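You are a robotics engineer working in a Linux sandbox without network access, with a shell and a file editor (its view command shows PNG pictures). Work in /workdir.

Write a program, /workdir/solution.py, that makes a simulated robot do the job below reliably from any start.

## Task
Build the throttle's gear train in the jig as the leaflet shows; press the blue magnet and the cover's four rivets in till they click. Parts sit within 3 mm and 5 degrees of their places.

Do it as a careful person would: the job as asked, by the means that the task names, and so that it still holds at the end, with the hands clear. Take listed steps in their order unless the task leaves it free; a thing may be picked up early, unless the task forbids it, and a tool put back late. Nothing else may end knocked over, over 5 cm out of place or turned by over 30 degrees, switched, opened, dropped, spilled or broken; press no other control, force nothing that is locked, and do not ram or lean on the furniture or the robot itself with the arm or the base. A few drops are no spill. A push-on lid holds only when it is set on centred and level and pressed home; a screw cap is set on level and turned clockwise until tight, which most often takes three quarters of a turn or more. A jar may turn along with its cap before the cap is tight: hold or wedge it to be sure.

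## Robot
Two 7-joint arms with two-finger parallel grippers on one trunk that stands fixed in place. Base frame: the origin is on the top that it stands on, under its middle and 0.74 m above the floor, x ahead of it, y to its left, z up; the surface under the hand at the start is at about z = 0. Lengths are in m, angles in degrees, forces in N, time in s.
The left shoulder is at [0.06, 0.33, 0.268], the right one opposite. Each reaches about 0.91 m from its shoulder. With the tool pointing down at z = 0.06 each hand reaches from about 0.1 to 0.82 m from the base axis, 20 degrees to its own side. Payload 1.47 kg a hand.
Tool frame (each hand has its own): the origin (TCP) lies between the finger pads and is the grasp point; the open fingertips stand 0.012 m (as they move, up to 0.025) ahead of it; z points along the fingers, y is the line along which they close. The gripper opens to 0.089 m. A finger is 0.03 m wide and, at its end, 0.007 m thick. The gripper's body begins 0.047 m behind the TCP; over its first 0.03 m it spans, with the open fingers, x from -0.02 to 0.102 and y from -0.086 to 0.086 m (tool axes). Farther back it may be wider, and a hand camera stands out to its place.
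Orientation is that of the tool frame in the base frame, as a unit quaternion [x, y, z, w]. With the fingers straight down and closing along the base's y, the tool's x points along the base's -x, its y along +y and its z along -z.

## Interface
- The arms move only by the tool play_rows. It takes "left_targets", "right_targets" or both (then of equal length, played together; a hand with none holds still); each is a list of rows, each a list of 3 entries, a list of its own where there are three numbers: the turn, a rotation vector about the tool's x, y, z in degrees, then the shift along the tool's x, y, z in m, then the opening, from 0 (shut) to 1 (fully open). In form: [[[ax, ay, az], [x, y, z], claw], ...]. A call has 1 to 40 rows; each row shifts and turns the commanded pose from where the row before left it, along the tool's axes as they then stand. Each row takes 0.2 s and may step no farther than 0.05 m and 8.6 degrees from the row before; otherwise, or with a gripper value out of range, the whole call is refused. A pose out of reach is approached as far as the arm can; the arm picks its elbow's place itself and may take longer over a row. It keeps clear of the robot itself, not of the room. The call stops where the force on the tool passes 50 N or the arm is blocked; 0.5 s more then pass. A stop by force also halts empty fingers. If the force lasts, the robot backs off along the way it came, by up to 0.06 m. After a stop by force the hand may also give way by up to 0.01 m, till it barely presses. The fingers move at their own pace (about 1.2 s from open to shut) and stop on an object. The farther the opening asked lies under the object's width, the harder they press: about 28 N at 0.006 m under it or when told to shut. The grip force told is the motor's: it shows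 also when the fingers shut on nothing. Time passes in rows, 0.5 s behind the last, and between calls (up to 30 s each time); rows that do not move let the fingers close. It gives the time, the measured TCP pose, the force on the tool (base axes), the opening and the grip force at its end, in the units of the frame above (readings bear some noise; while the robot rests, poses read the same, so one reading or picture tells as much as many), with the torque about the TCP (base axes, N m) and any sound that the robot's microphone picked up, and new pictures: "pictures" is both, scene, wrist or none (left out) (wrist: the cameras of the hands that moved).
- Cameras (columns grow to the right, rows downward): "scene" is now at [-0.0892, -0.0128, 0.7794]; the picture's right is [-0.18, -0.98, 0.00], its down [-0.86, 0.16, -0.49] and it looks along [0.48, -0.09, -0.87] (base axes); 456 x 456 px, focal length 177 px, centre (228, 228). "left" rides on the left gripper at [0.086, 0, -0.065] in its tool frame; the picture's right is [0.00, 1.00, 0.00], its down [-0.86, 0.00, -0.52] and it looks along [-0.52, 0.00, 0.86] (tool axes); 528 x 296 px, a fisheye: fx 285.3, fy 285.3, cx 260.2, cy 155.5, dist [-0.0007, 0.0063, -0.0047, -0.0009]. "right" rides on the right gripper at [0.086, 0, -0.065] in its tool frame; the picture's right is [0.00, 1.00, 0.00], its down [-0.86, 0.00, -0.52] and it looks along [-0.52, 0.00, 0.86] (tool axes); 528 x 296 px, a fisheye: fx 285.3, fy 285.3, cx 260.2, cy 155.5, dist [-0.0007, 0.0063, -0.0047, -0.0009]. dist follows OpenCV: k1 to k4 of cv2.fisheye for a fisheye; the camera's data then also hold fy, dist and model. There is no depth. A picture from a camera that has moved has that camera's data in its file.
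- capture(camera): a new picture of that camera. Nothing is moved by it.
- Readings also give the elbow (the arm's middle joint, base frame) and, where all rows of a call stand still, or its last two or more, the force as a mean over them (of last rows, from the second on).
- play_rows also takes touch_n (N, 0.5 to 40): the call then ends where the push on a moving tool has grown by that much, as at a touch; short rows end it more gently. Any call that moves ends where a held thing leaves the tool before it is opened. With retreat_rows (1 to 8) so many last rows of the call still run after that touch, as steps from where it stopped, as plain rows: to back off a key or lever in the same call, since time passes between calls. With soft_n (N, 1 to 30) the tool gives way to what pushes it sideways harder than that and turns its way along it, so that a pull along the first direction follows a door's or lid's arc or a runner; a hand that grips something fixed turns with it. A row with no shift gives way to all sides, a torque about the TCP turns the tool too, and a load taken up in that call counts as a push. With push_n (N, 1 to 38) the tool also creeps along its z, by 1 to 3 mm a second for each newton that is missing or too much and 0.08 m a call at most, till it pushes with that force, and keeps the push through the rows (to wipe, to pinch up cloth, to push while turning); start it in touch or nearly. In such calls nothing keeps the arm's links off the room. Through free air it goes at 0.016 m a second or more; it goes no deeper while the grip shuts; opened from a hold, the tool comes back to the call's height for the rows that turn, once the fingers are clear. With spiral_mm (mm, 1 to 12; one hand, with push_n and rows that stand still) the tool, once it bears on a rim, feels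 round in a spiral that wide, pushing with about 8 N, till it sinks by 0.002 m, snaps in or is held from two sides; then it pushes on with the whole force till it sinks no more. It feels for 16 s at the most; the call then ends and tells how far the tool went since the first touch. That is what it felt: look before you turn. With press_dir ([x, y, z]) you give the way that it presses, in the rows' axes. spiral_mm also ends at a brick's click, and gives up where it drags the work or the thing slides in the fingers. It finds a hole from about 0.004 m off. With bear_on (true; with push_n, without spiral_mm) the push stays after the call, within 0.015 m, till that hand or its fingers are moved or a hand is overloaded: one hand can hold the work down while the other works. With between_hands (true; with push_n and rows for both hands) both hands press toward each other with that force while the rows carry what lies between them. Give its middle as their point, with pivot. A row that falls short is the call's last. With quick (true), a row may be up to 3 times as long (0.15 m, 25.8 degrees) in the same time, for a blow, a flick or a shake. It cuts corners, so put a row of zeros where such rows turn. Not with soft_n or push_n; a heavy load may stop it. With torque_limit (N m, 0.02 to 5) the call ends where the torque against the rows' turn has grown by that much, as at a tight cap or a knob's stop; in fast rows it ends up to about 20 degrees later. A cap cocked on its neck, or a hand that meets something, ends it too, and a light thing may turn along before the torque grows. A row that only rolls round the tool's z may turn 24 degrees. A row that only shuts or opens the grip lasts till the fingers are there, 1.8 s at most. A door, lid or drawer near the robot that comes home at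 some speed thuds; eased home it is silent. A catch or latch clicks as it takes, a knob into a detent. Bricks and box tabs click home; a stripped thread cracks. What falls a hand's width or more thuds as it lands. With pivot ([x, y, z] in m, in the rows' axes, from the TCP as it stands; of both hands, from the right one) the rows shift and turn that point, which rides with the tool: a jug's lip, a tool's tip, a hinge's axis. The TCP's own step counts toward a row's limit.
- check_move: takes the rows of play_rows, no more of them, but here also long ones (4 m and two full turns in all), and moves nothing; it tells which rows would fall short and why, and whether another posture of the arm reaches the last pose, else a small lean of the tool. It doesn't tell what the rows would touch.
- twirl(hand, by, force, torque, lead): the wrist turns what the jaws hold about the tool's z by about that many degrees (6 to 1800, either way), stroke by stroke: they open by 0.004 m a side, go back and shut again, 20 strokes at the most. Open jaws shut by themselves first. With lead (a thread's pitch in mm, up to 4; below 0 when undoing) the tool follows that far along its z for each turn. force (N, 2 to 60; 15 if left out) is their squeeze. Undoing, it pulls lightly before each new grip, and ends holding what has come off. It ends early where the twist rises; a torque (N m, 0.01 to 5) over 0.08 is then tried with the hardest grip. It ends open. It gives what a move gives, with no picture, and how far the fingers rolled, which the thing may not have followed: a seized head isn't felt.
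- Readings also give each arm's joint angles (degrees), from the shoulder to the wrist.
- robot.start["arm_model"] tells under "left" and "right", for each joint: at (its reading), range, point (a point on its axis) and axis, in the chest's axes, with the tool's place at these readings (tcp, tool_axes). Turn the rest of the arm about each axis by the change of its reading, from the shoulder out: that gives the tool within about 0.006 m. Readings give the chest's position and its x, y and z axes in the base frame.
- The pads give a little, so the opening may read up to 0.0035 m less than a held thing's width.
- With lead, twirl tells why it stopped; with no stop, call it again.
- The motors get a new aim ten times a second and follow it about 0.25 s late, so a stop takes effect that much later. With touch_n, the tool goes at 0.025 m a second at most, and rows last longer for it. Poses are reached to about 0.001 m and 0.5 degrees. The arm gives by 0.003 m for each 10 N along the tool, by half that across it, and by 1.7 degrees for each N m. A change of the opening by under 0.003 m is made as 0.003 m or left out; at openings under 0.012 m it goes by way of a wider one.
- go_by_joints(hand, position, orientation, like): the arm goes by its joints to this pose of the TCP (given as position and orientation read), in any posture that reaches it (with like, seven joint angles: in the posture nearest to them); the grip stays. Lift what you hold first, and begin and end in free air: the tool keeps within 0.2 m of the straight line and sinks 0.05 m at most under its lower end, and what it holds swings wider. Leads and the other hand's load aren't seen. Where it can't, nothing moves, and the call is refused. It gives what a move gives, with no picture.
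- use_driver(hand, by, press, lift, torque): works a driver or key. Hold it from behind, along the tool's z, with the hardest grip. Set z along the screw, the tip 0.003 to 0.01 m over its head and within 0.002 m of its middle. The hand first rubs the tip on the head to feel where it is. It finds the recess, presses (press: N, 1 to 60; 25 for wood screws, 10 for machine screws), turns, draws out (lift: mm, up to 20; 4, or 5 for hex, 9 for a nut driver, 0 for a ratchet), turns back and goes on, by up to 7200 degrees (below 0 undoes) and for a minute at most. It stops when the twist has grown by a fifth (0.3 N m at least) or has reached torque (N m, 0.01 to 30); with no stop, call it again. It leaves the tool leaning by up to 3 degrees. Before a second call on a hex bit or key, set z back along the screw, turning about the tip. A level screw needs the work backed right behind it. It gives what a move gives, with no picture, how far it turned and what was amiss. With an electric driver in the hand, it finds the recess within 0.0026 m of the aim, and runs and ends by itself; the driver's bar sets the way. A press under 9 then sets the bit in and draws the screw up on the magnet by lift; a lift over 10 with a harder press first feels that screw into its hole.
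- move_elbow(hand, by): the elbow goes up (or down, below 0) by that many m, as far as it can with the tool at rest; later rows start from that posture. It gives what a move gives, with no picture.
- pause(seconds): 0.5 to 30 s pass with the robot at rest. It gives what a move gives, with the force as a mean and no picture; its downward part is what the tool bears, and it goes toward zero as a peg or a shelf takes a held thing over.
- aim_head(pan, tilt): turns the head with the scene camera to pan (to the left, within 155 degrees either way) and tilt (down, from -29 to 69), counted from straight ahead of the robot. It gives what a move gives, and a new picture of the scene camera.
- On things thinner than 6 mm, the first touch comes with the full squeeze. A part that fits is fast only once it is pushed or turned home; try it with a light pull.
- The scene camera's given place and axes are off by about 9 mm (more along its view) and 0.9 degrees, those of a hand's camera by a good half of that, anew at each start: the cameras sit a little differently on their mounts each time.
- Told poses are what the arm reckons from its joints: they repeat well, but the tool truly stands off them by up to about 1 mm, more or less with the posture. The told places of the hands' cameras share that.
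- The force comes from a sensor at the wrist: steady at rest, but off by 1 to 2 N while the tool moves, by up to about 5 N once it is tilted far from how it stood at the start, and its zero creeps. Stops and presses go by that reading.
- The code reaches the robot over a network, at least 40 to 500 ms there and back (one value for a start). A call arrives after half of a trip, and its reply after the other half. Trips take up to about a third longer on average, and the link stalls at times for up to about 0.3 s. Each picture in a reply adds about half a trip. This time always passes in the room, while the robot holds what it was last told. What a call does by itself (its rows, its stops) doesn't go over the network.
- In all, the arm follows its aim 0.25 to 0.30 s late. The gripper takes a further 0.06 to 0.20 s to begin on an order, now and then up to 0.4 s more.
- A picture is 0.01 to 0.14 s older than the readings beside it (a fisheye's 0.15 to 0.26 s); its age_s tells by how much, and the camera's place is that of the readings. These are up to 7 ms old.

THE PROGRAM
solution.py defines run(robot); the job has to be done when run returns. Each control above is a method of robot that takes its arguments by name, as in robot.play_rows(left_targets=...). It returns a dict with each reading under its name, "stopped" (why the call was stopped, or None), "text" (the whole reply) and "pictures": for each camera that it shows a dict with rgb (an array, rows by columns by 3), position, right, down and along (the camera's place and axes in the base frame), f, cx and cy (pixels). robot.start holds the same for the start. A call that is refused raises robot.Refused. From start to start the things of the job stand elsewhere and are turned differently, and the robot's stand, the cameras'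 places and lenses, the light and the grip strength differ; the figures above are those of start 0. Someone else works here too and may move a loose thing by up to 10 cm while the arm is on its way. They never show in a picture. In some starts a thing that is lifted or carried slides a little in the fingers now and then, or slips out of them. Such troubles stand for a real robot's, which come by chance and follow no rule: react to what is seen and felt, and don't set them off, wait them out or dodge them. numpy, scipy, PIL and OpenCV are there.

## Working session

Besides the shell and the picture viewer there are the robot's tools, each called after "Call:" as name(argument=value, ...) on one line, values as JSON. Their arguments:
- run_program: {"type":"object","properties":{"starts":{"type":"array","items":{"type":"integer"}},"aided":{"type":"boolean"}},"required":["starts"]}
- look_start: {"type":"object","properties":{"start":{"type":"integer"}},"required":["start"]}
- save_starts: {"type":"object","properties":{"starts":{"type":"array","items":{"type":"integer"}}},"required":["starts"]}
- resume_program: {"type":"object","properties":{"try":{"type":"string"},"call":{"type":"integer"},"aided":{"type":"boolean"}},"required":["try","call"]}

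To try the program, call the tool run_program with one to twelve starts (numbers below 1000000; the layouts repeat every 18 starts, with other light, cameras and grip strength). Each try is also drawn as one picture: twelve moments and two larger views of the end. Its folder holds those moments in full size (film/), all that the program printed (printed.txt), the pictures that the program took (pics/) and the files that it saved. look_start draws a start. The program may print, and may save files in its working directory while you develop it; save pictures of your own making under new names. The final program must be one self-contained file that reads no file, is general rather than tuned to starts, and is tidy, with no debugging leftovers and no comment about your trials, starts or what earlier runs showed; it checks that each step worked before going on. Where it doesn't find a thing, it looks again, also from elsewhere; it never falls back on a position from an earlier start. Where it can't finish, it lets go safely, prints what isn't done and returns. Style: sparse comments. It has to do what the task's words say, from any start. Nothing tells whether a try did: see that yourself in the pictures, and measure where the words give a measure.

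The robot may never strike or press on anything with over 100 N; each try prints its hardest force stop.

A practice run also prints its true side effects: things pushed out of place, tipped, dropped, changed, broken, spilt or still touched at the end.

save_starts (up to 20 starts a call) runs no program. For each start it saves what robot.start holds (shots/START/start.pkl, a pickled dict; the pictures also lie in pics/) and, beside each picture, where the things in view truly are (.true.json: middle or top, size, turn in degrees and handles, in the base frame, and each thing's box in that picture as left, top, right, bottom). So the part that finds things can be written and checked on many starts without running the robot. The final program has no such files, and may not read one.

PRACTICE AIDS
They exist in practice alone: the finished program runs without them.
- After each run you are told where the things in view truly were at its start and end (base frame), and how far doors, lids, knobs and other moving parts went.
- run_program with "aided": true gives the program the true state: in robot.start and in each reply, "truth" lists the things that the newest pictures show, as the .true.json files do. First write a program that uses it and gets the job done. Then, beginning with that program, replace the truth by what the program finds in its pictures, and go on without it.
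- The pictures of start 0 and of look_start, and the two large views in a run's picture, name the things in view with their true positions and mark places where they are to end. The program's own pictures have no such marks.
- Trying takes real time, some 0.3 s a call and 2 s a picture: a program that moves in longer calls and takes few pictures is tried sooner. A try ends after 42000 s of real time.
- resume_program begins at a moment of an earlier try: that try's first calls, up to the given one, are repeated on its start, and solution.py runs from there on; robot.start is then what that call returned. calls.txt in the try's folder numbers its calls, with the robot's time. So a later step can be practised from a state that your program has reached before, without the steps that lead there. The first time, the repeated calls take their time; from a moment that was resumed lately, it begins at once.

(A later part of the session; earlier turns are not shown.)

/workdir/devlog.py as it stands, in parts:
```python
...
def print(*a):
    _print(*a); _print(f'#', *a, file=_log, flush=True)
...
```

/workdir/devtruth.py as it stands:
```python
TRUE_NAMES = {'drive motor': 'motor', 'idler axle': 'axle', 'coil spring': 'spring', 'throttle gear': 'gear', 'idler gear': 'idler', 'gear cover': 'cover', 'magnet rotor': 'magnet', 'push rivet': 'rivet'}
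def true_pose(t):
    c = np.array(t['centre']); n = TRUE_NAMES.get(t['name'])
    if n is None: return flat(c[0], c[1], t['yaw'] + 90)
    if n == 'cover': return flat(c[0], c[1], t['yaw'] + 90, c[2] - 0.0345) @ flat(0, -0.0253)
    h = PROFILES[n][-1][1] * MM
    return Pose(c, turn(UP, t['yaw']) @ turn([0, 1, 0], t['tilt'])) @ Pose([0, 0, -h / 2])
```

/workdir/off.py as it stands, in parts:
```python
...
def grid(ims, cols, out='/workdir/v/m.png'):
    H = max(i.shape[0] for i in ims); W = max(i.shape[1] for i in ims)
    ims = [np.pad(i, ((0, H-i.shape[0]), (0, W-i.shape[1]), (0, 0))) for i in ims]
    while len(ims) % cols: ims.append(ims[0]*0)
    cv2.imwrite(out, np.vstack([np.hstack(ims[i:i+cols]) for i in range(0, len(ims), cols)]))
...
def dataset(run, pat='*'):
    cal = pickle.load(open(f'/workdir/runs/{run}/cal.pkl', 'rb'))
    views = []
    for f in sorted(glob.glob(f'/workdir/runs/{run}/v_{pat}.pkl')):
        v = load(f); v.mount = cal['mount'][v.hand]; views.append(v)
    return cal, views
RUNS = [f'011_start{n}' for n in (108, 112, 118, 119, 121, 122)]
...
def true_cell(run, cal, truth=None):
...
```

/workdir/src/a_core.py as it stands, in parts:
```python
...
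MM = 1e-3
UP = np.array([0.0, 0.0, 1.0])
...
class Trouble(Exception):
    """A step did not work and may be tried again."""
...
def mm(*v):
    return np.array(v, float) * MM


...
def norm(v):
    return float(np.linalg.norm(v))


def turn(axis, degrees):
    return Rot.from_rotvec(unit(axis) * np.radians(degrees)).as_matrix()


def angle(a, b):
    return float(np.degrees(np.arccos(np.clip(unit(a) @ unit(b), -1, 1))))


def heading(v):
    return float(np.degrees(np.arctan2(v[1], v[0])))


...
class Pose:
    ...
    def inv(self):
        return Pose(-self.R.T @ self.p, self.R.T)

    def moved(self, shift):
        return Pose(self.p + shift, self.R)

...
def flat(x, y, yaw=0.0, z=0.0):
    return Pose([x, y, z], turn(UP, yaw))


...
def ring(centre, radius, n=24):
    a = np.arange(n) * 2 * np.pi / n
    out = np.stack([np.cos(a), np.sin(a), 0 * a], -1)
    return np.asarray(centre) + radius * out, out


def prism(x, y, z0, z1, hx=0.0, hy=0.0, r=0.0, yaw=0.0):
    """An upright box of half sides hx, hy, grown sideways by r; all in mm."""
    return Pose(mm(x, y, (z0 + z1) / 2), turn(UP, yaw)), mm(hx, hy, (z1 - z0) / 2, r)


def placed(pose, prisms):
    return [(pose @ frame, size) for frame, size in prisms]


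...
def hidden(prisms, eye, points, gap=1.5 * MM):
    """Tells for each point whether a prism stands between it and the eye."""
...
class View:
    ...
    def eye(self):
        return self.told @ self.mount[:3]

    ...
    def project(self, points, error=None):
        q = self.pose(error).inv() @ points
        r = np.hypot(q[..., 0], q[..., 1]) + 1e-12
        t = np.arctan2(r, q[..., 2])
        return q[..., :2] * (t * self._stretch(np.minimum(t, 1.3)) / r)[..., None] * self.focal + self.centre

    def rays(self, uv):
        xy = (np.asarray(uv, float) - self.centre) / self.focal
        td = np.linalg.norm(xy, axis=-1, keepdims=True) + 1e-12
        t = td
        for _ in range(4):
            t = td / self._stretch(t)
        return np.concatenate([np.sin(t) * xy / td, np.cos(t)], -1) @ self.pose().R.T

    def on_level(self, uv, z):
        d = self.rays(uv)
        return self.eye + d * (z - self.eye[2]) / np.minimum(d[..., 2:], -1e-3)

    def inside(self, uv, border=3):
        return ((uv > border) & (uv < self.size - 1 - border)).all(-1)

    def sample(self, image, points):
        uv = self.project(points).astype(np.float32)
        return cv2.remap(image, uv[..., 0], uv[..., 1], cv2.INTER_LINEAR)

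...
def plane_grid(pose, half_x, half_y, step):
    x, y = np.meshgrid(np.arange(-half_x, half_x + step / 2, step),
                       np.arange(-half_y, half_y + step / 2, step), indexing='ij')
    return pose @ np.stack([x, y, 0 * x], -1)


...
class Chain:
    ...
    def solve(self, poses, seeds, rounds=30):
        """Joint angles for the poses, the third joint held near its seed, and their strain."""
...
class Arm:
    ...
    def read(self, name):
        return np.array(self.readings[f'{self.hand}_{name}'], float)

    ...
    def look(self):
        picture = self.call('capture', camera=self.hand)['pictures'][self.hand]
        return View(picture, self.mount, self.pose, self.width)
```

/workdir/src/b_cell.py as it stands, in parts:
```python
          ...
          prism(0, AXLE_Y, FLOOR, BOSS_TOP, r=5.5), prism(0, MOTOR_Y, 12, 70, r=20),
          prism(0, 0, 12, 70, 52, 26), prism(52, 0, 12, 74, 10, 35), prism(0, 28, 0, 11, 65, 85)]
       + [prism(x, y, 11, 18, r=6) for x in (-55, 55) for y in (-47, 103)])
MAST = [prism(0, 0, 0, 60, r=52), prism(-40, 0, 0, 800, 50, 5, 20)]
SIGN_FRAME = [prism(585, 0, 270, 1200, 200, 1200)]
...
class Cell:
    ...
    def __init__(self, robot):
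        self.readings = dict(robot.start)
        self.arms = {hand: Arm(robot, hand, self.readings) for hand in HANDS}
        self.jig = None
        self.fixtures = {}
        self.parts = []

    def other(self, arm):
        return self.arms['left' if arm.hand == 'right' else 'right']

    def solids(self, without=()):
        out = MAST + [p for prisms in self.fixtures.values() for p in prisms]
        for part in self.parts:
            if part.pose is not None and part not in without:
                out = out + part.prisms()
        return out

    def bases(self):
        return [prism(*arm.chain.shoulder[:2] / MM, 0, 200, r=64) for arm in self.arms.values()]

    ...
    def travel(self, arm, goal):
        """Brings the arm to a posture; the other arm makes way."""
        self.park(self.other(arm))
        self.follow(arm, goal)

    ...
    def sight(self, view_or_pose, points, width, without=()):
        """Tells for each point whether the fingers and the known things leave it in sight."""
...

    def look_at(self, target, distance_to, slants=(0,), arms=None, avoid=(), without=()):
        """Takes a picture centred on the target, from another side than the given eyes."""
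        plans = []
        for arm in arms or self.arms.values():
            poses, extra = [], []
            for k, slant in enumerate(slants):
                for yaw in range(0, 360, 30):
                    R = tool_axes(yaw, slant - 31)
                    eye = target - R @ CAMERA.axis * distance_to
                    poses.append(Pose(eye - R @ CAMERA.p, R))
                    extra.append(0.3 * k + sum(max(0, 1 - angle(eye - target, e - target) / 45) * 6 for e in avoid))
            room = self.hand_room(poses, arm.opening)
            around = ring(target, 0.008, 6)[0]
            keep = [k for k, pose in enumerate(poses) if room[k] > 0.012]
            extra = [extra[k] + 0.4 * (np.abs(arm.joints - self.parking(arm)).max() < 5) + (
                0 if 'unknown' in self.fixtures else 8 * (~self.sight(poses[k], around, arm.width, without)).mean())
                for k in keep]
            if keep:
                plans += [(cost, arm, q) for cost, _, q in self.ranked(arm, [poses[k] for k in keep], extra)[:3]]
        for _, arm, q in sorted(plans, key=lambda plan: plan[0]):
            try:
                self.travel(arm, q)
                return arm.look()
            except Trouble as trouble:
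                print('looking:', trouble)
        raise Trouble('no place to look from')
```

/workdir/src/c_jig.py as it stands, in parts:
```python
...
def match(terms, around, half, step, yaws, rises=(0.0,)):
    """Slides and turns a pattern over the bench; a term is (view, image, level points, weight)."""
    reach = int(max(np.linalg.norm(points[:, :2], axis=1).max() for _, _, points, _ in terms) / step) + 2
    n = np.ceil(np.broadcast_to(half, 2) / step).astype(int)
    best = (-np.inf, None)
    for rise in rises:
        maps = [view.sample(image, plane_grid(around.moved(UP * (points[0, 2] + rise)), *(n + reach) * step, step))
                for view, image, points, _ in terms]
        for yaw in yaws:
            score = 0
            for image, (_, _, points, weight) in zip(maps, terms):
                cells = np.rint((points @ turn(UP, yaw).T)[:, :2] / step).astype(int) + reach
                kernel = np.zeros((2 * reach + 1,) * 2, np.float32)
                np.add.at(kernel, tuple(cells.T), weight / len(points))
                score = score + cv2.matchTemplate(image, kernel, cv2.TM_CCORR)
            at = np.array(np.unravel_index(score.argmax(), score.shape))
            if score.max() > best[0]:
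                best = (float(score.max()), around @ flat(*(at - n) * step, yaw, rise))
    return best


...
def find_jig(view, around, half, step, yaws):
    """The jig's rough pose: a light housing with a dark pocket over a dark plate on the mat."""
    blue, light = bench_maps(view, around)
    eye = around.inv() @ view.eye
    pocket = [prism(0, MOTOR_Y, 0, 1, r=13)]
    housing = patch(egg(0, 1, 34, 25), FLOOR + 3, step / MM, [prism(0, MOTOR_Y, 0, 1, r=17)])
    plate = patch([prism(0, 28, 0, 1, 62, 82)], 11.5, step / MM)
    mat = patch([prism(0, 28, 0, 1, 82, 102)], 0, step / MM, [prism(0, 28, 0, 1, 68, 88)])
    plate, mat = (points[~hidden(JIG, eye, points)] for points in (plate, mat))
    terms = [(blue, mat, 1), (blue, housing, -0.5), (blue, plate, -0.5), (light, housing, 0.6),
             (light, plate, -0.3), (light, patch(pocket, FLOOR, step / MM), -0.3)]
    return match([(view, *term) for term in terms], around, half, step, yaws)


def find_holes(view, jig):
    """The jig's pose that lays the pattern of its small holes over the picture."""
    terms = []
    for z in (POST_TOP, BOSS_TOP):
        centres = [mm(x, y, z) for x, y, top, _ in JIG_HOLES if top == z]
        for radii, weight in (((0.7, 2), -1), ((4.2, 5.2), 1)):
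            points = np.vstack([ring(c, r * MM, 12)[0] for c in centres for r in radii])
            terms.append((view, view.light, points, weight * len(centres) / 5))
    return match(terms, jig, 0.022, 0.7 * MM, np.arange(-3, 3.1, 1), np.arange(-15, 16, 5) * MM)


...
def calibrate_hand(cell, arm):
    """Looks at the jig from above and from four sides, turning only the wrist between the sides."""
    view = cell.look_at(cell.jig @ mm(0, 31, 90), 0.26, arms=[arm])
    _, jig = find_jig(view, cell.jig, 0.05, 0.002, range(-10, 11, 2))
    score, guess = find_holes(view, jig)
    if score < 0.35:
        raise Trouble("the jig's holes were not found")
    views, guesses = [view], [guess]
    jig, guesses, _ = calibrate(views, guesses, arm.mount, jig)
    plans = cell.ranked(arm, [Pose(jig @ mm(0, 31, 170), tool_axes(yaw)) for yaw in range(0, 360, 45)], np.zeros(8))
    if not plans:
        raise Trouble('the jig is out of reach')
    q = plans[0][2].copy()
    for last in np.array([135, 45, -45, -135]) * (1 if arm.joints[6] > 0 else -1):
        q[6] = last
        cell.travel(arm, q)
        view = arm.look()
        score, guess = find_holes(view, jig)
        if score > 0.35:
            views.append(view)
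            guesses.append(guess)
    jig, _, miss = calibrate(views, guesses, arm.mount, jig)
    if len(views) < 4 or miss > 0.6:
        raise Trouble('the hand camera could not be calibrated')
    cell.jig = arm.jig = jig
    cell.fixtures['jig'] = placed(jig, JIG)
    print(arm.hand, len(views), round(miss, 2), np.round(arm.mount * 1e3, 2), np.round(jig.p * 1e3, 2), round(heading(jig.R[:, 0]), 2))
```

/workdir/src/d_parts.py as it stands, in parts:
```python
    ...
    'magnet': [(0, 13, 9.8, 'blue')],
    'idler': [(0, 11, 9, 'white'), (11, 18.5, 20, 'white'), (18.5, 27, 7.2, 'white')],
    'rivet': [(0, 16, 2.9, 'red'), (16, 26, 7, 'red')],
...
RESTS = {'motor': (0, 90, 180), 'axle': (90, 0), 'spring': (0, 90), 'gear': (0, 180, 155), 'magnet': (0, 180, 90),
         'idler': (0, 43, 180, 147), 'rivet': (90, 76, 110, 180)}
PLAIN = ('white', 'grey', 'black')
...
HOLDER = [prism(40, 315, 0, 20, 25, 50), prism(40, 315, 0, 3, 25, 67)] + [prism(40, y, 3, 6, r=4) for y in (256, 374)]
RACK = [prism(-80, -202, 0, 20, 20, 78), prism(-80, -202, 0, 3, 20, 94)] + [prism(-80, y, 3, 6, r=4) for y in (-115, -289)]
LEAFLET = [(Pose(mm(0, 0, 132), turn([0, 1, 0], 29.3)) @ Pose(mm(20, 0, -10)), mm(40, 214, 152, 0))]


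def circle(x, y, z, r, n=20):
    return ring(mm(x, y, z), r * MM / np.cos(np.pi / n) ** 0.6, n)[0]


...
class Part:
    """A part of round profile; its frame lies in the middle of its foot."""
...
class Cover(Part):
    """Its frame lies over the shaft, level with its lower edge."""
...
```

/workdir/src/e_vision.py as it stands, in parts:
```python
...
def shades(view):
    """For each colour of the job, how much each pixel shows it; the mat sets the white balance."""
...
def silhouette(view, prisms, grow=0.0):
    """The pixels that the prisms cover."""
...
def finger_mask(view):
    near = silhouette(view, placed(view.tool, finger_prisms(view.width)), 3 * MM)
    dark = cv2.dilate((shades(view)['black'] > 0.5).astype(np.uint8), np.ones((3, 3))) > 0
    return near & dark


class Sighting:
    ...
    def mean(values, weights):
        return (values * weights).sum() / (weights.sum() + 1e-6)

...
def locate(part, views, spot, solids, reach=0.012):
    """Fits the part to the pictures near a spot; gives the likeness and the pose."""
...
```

View /workdir/v/m.png

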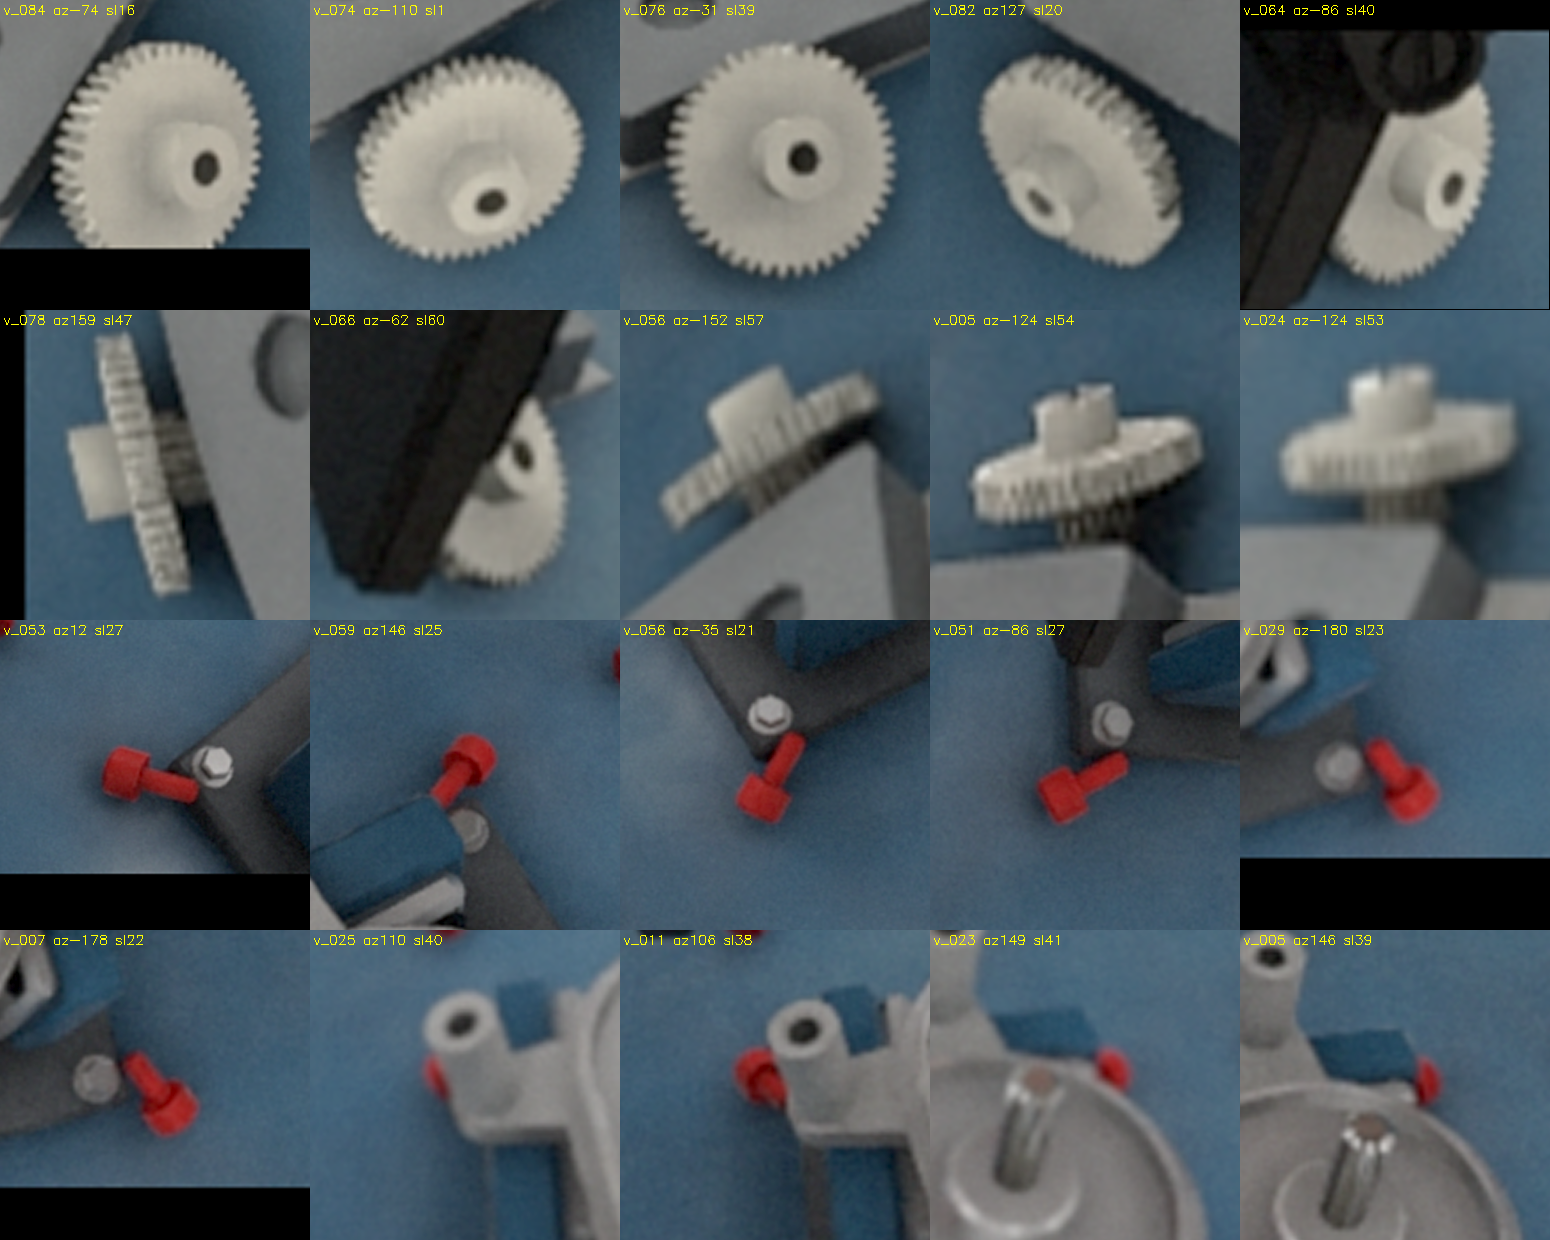

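```bash
cd /workdir && sed -i "s/\[(0, 11, 9, 'white'), (11, 18.5, 20, 'white'), (18.5, 27, 7.2, 'white')\]/[(0, 12, 6.9, 'white'), (12, 18.3, 20, 'white'), (18.3, 27, 7.2, 'white')]/; s/'idler': (0, 43, 180, 147)/'idler': (0, 42, 180, 147)/" src/d_parts.py && cat > t2.py <<'EOF'
from off import *
ims = []
def show(v, cell, sc=1.5):
    im = cv2.resize(v.rgb, None, fx=sc, fy=sc, interpolation=cv2.INTER_CUBIC); im = (255*(im/255.)**0.6).astype(np.uint8)[..., ::-1].copy()
    for prisms, col in ((cell.fixtures['jig'], (0,255,0)), (cell.fixtures['racks'] + cell.fixtures['leaflet'] + MAST + cell.bases(), (0,0,255))):
        for c in cv2.findContours(silhouette(v, prisms).astype(np.uint8), cv2.RETR_LIST, cv2.CHAIN_APPROX_NONE)[0]:
            cv2.polylines(im, [((c + 0.5)*sc - 0.5).astype(np.int32)], True, col, 1)
    return im[::-1, ::-1]
for run, pick in (('011_start118', (1, 2, 3, 4, 5)), ('011_start119', (13, 7)), ('011_start112', (13,))):
    cal, views = dataset(run); cell = true_cell(run, cal)
    ims += [show(views[k], cell) for k in pick]
grid(ims, 2)
EOF
python3 t2.py
```

```text
(no output)
```

View /workdir/v/m.png

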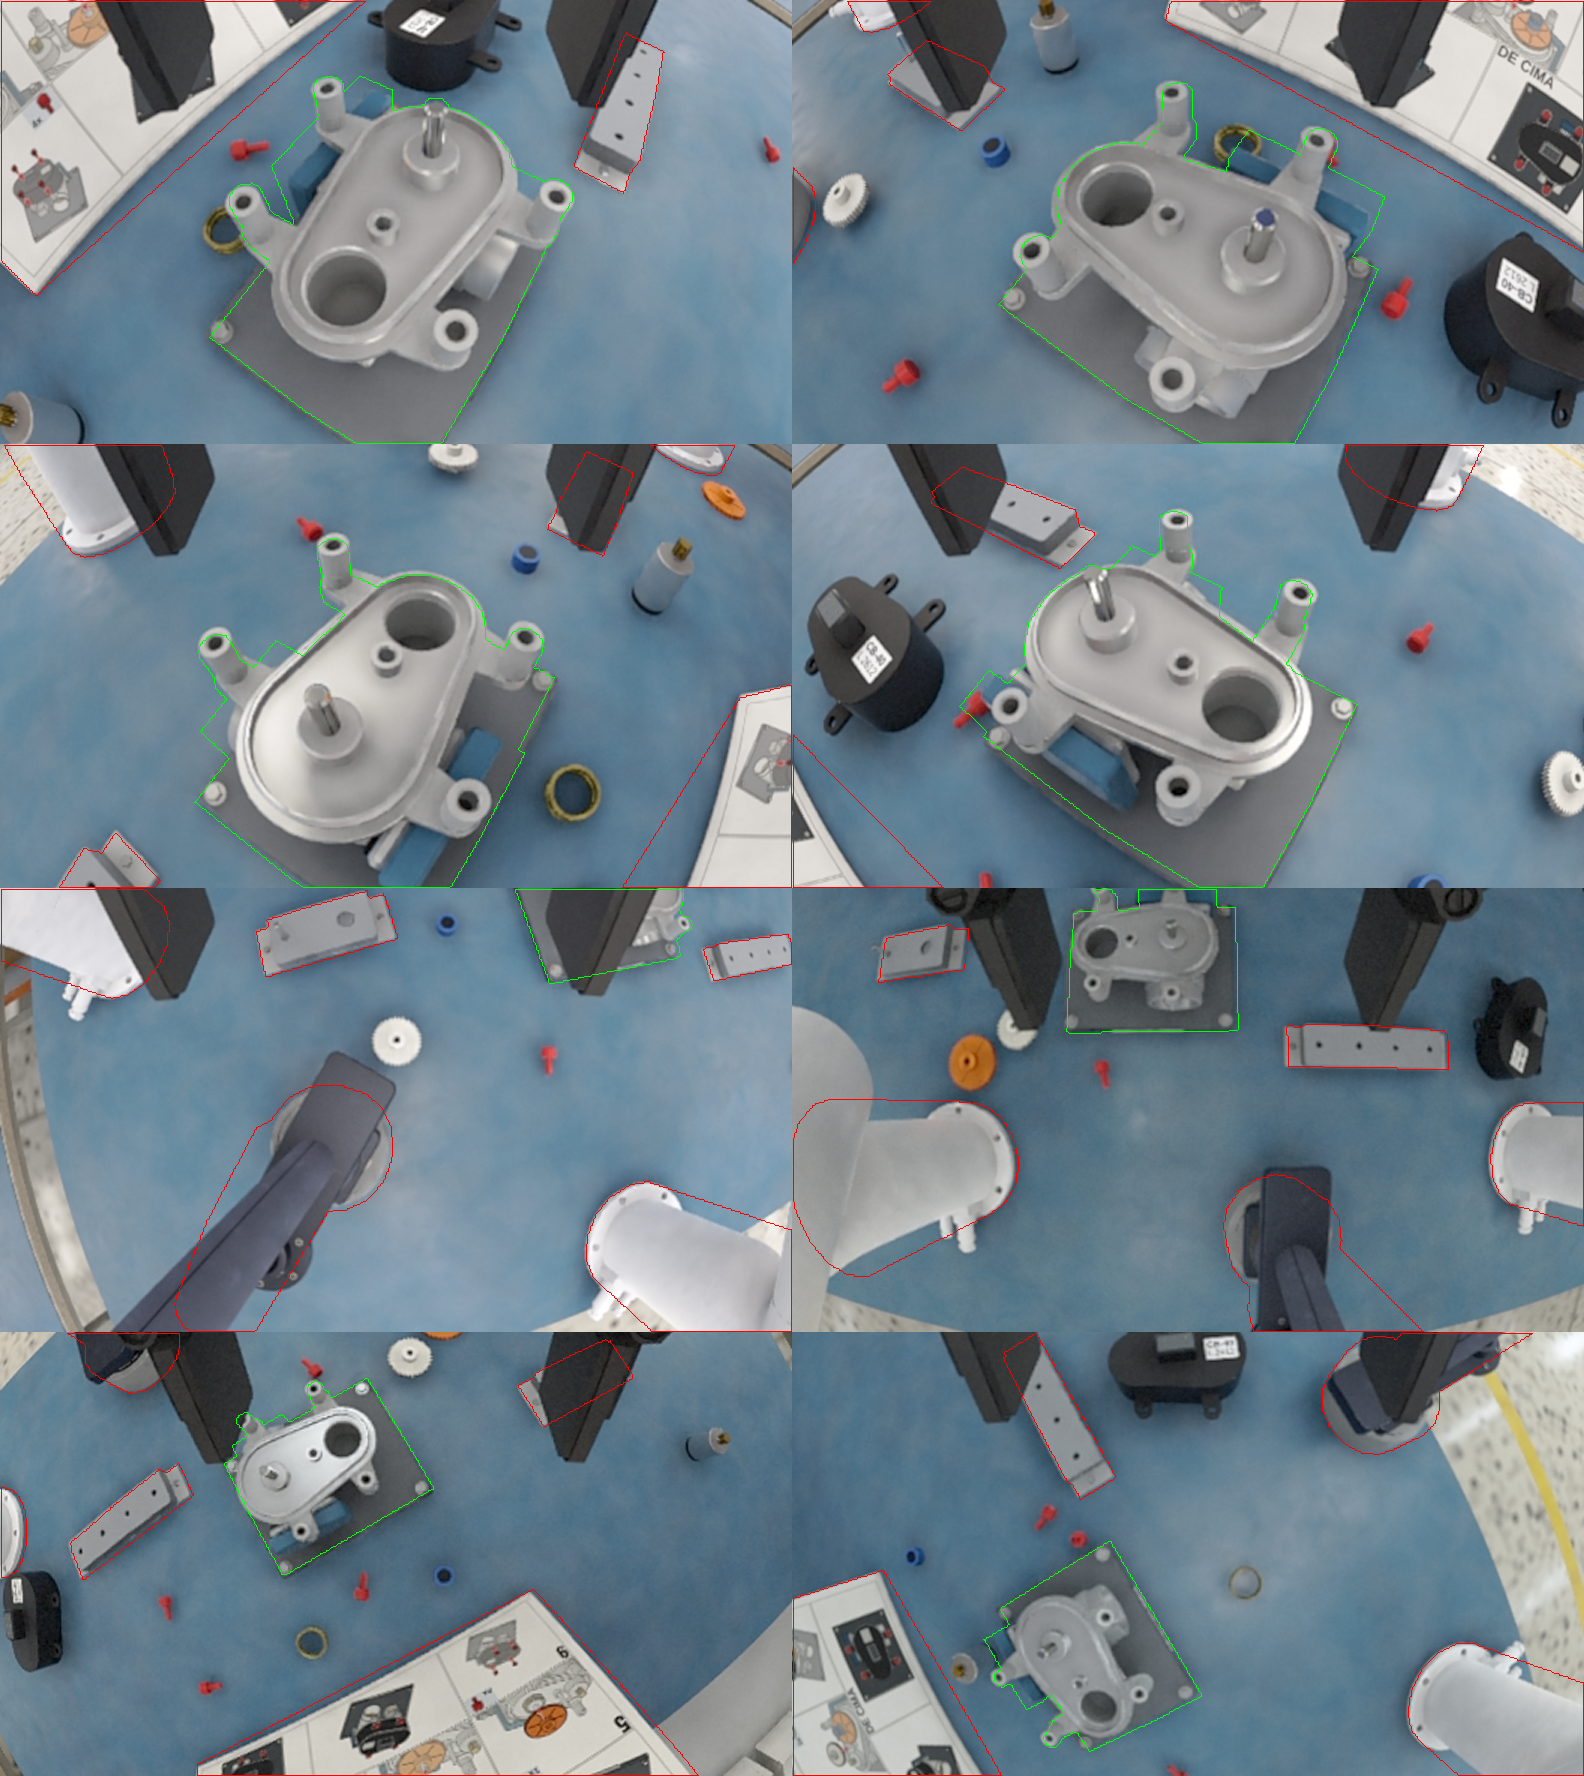

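```bash
cd /workdir && cat > t2.py <<'EOF'
from off import *
def tri(obs):
    A = np.zeros((3,3)); b = np.zeros(3)
    for v, (x, y) in obs:
        d = v.rays(np.array([527.5 - (x + 0.5)/1.5, 295.5 - (y + 0.5)/1.5])); M = np.eye(3) - np.outer(d, d); A += M; b += M @ v.eye
    return np.linalg.solve(A, b)
cal, a = dataset('011_start118'); _, b = dataset('011_start119'); _, c = dataset('011_start112')
print(tri([(a[5], (331, 1050-888)), (b[13], (1263-792, 1167-888))])*1e3, tri([(a[5], (398, 1083-888)), (b[13], (1331-792, 1167-888))])*1e3)
J = Pose(*cal['jig']['left']).inv()
print(J @ tri([(a[3], (500, 737-444)), (a[1], (289, 181))])*1e3, J @ tri([(a[2], (1369-792, 207)), (a[1], (391, 101))])*1e3)
EOF
python3 t2.py
```

```text
[71.4  28.25 95.55] [ 73.01 -24.45 104.36]
[51.72 34.56 71.96] [ 42.28 -29.83  78.56]
```

```bash
cd /workdir && python3 - <<'EOF'
s = open('src/b_cell.py').read()
s = s.replace("prism(52, 0, 12, 74, 10, 35)", "prism(54, 0, 12, 58, 7, 46)")
s = s.replace("MAST = [prism(0, 0, 0, 60, r=52), prism(-40, 0, 0, 800, 50, 5, 20)]", "MAST = [prism(0, 0, 0, 60, r=52), prism(10, 0, 40, 106, 63, 27), prism(-30, 0, 0, 800, 45, 5, 18)]")
s = s.replace("""        self.parts = []
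""", """        self.parts = []
        self.views = []
""")
s = s.replace("""                self.travel(arm, q)
                return arm.look()
""", """                self.travel(arm, q)
                return self.look(arm)
""")
s = s.replace("""    def look_at(self""", """    def look(self, arm):
        self.views.append(arm.look())
        return self.views[-1]

    def look_at(self""")
open('src/b_cell.py', 'w').write(s)
s = open('src/d_parts.py').read()
old = s[s.index('LEAFLET ='):s.index('def circle')]
s = s.replace(old, '''LEAFLET_SLOPE = Pose(mm(-94, 0, 0), turn([0, 1, 0], 29.3))
LEAFLET = placed(LEAFLET_SLOPE, [prism(38, y, 0, 303, 40, 43) for y in range(-172, 173, 86)])
BENCH = (-400, 430, -620, 690)


''')
open('src/d_parts.py', 'w').write(s)
s = open('src/c_jig.py').read()
s = s.replace('''    """Slides and turns a pattern over the bench; a term is (view, image, level points, weight)."""
    reach = int(max(np.linalg.norm(points[:, :2], axis=1).max() for _, _, points, _ in terms) / step) + 2''', '''    """Slides and turns a pattern over the bench; a term is ([(view, image)], level points, weight)."""
    reach = int(max(np.linalg.norm(points[:, :2], axis=1).max() for _, points, _ in terms) / step) + 2''')
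s = s.replace('''        maps = [view.sample(image, plane_grid(around.moved(UP * (points[0, 2] + rise)), *(n + reach) * step, step))
                for view, image, points, _ in terms]''', '''        levels = [plane_grid(around.moved(UP * (points[0, 2] + rise)), *(n + reach) * step, step) for _, points, _ in terms]
        maps = [sum(view.sample(image, level) for view, image in term[0]) for term, level in zip(terms, levels)]''')
s = s.replace("for image, (_, _, points, weight) in zip(maps, terms):", "for image, (_, points, weight) in zip(maps, terms):")
s = s.replace("return match([(view, *term) for term in terms], around, half, step, yaws)", "return match([([(view, image)], points, weight) for image, points, weight in terms], around, half, step, yaws)")
s = s.replace("terms.append((view, view.light, points,", "terms.append(([(view, view.light)], points,")
s = s.replace("        view = arm.look()\n", "        view = cell.look(arm)\n")
open('src/c_jig.py', 'w').write(s)
EOF
cat > src/f_survey.py <<'EOF'
# ---------------------------------------------------------------- finding the parts

SURVEY = [(-130, 290), (90, 330), (100, 60), (-140, -20), (70, -270), (-130, -280)]
WIDER = [(-20, 450), (-20, -450), (-250, 130), (-250, -130), (150, -100), (-20, 170), (-20, -130),
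         (220, 400), (220, -400), (-250, 450), (-250, -450)]
# The colour that gives a part away, the height of that patch and its area, in mm.
SIGNS = {'motor': ('brass', 58, 110), 'axle': ('grey', 3, 200), 'spring': ('brass', 6, 350),
         'gear': ('orange', 8, 2400), 'magnet': ('blue', 7, 250), 'idler': ('white', 16, 1200),
         'cover': ('black', 35, 7500), 'rivet': ('red', 7, 240)}


def find_leaflet(cell):
    """The leaflet's stand, by its lower edge and its corners against the mat."""
    maps = [(view, (1 - 2 * shades(view)['mat']) * ~finger_mask(view) * ~silhouette(view, cell.fixtures['jig']))
            for view in cell.views]
    terms = []
    for length in (0.012, 0.06, 0.13):
        for ys, weight in ((np.arange(-200, 201, 10), 1), ([-205, -195, 195, 205], 0.5), ([-230, -220, 220, 230], -0.5)):
            terms.append((maps, LEAFLET_SLOPE @ np.array([[0, y * MM, length] for y in ys]), weight))
    terms.append((maps, mm(*[(x, y, 0) for x in (-100, -108) for y in range(-200, 201, 10)]), -1.5))
    score, pose = match(terms, cell.jig @ flat(0.28, 0), (0.12, 0.25), 0.005, range(-24, 25, 2))
    if score < 4:
        raise Trouble('the leaflet was not found')
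    return pose


def on_bench(cell, point):
    x, y, _ = (cell.jig.inv() @ point) / MM
    return BENCH[0] < x < BENCH[1] and BENCH[2] < y < BENCH[3] and point[0] > -0.03


def patches(cell, view, part):
    """Where the part's colour shows and no known thing accounts for it."""
    colour, height, area = SIGNS[part.name]
    mask = shades(view)[colour] > (0.3 if colour == 'brass' else 0.5)
    kin = [p for other in cell.parts if other.pose is not None and other is not part
           and (colour in other.colours or colour in PLAIN) for p in other.prisms()]
    if colour in PLAIN:
        kin += MAST + cell.bases() + cell.fixtures['jig'] + cell.fixtures['racks'] + cell.fixtures['leaflet']
    mask &= ~silhouette(view, kin, 3 * MM) & ~finger_mask(view)
    joined = cv2.dilate(mask.astype(np.uint8), np.ones((3, 3)), iterations=2 * (colour == 'brass'))
    n, labels, stats, centres = cv2.connectedComponentsWithStats(joined)
    sizes, out = np.bincount(labels[mask], minlength=n), []
    for size, uv in zip(sizes[1:], centres[1:]):
        point = view.on_level(uv, height * MM)
        ratio = size * (norm(point - view.eye) / view.focal[0] / MM) ** 2 / area
        if size > 5 and 0.15 < ratio < 3 and angle(view.eye - point, UP) < 58 and on_bench(cell, point):
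            if not hidden(cell.fixtures['leaflet'], view.eye, point[None])[0]:
                out.append((point, min(ratio, 1 / ratio)))
    return out


def best_views(cell, views, spot, part, count=3):
    """The nearest pictures that show the spot well."""
    around, ranked = ring(spot, 0.01, 6)[0], []
    for view in views:
        if view.inside(view.project(spot), 12):
            seen = cell.sight(view, around, view.width, [part]).mean()
            if seen > 0.3:
                ranked.append((norm(view.eye - spot) * (2 - seen) * (1 + angle(view.eye - spot, UP) / 90), view))
    return [view for _, view in sorted(ranked, key=lambda pair: pair[0])[:count]]


def search(cell, part, views):
    """Looks for the part in pictures already taken."""
    groups = []
    for view in views:
        for point, weight in patches(cell, view, part):
            group = next((g for g in groups if norm(g[0] - point) < 0.015 + 0.3 * norm(part.middle)), None)
            if group is None:
                groups.append([point, weight])
            else:
                group[:] = (group[0] * group[1] + point * weight) / (group[1] + weight), group[1] + weight
    found = []
    for spot, _ in sorted(groups, key=lambda g: -g[1])[:5]:
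        good = best_views(cell, views, spot, part)
        if good:
            found.append(locate(part, good, spot, cell.solids([part]), 0.012 + 0.6 * norm(part.middle)))
            if found[-1][0] > 0.85:
                break
    score, pose = max(found, key=lambda pair: pair[0], default=(0, None))
    if score > 0.55:
        part.pose = pose
    return score > 0.55


def seek(cell, spots, since):
    """Looks at one spot after the other till every loose part is accounted for."""
    for spot in [None] + spots:
        if spot is not None:
            try:
                cell.look_at(spot, 0.38, (0, 15, 30), avoid=[view.eye for view in cell.views[since:]])
            except Trouble:
                continue
        for part in cell.parts:
            if part.pose is None and part.grasp is None:
                search(cell, part, cell.views[since:][-12:])
        if all(part.pose is not None or part.grasp is not None for part in cell.parts):
            return True
    return False


def survey(cell):
    cell.fixtures['racks'] = placed(cell.jig, HOLDER + RACK)
    cell.parts = [Cover()] + [Part(name) for name in ['gear', 'idler', 'magnet', 'spring', 'motor', 'axle'] + 4 * ['rivet']]
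    cell.part('axle').pose = cell.jig @ Pose(AXLE_STAND)
    for x, y in SURVEY:
        try:
            cell.look_at(cell.jig @ mm(x, y, 0), 0.41, (0, 15))
        except Trouble as trouble:
            print('survey:', trouble)
    cell.fixtures['leaflet'] = placed(find_leaflet(cell), LEAFLET)
    for part in cell.parts:
        if part.pose is None:
            search(cell, part, cell.views)
    seek(cell, [cell.jig @ mm(x, y, 0) for x, y in WIDER + SURVEY], 0)
    del cell.fixtures['unknown']
EOF
python3 - <<'EOF'
s = open('/workdir/src/b_cell.py').read()
s = s.replace("""    def solids(self""", """    def part(self, name):
        return next(part for part in self.parts if part.name == name and not part.fitted)

    def solids(self""")
open('/workdir/src/b_cell.py', 'w').write(s)
s = open('/workdir/src/d_parts.py').read()
s = s.replace("LEAFLET_SLOPE =", "AXLE_STAND = mm(40, 347.6, 6)\nLEAFLET_SLOPE =")
open('/workdir/src/d_parts.py', 'w').write(s)
EOF
cat > t4.py <<'EOF'
from off import *
import time
for run in sys.argv[1:] or RUNS:
    cal, views = dataset(run); T = true_cell(run, cal); cell = true_cell(run, cal)
    cell.views = [v for v in views if 'close' not in v.name]
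    t0 = time.time()
    cell.parts = [Cover()] + [Part(name) for name in ['gear', 'idler', 'magnet', 'spring', 'motor', 'axle'] + 4 * ['rivet']]
    cell.part('axle').pose = cell.jig @ Pose(AXLE_STAND)
    m0 = match
    def match2(*a, **k):
        r = m0(*a, **k); print('  score', round(r[0], 1), end=' '); return r
    import off; off.match = match2
    L = find_leaflet(cell); off.match = m0; d = T.leaflet.inv() @ L; print(run, 'leaflet', d.p*1e3, round(heading(d.R[:, 0]), 1), f'{time.time()-t0:.1f}s')
    cell.fixtures['leaflet'] = placed(L, LEAFLET)
    l0 = locate; sc = []
    def loc2(*a, **k):
        r = l0(*a, **k); sc.append(round(float(r[0]), 2)); return r
    off.locate = loc2
    for p in cell.parts:
        if p.pose is not None: continue
        t0 = time.time(); sc.clear()
        if not search(cell, p, cell.views): print('   MISSING', p.name, sc); continue
        c = p.pose @ (p.middle if p.profile else mm(0, 25.3, 34.5))
        t = min([q for q in T.parts if q.name == p.name], key=lambda q: norm(q.c - c))
        if norm(c - t.c) > 0.002 or abs(angle(p.pose.axis, UP) - t.t['tilt']) > 5 or max(sc) < 0.85 or len(sc) > 1:
            print(f'   {p.name:7}', sc, (c - t.c)*1e3, f'tilt {angle(p.pose.axis, UP):.0f}/{t.t["tilt"]} {time.time()-t0:.1f}s')
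    off.locate = l0
EOF
python3 t4.py
```

```text
  score 46.5 011_start108 leaflet [-1.89 -2.02  0.  ] -0.2 0.7s
   idler   [0.91] [1.68 0.18 1.24] tilt 147/42 0.9s
   motor   [0.69, 0.0, 0.69, 0.5, 0.55] [0.65 0.03 0.  ] tilt 0/0 1.6s
   rivet   [0.94] [ 1.4  -2.12 -0.  ] tilt 90/90 0.7s
   rivet   [0.94] [ 0.18 -2.43 -0.  ] tilt 90/90 0.6s
  score 48.5 011_start112 leaflet [-7.38  1.84  0.  ] -0.1 0.7s
   gear    [0.94] [-2.31  0.    0.  ] tilt 0/0 0.3s
   magnet  [0.95] [ 0.2  -0.94 -0.5 ] tilt 180/0 0.5s
   motor   [0.68, 0.0, 0.49] [-0.69 -0.07  0.  ] tilt 0/0 1.8s
  score 42.2 011_start118 leaflet [-5.68  0.05  0.  ] 1.2 0.7s
   cover   [0.97] [-1.14  1.76 -0.5 ] tilt 0/0 0.7s
   gear    [0.98] [-2.68  0.31  0.  ] tilt 0/0 0.2s
   idler   [0.97] [-2.62  0.32 -0.5 ] tilt 0/0 0.4s
   magnet  [0.9] [-2.43 -0.21 -0.5 ] tilt 0/0 0.4s
   motor   [0.81] [-1.45  0.65  0.  ] tilt 0/0 1.0s
   rivet   [0.91] [-2.97 -1.12 -0.  ] tilt 90/90 0.5s
   rivet   [0.94] [-2.1  0.3 -0. ] tilt 90/90 0.5s
   rivet   [0.88] [ 0.56 -2.   -0.  ] tilt 90/90 0.4s
  score 52.9 011_start119 leaflet [-3.58 -2.13  0.  ] 0.2 0.6s
   cover   [0.96] [ 1.5   2.03 -0.5 ] tilt 0/0 0.7s
   magnet  [0.96] [-0.48 -0.21 -0.5 ] tilt 180/0 0.2s
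   motor   [0.0, 0.85, 0.54] [ 0.35  0.63 -0.  ] tilt 0/0 0.5s
  score 49.0 011_start121 leaflet [-7.4   4.28  0.  ] 0.3 0.6s
   cover   [0.96] [ 0.98  2.64 -0.5 ] tilt 0/0 0.8s
   gear    [0.68, 0.68] [-3.25  3.5   0.  ] tilt 0/0 1.3s
   idler   [0.97] [ 0.78  2.03 -0.45] tilt 1/0 0.8s
   spring  [0.79, 0.0, 0.11, 0.27] [-0.6   1.32  0.  ] tilt 0/0 0.8s
   motor   [0.84, 0.0] [0.05 2.58 0.  ] tilt 0/0 0.7s
  score 49.5 011_start122 leaflet [-5.62 -0.5   0.  ] -0.7 0.6s
   cover   [0.97] [-2.36 -1.53 -0.5 ] tilt 0/0 0.7s
   gear    [0.98] [2.18 0.3  0.  ] tilt 0/0 0.2s
   magnet  [0.83, 0.0] [-1.07 -3.06 -0.5 ] tilt 0/0 0.4s
   spring  [0.73, 0.28, 0.28, 0.08, 0.43] [3.02 1.08 0.  ] tilt 0/0 1.1s
   motor   [0.8, 0.0, 0.45] [-0.07 -0.1   0.  ] tilt 0/0 1.4s
   rivet   [0.94] [ 0.77 -0.29 -3.  ] tilt 90/109 0.5s
   rivet   [0.88] [-0.55 -2.18 -0.  ] tilt 90/90 0.4s
   rivet   [0.87] [-2.1  -1.61 -0.  ] tilt 90/90 0.4s
```

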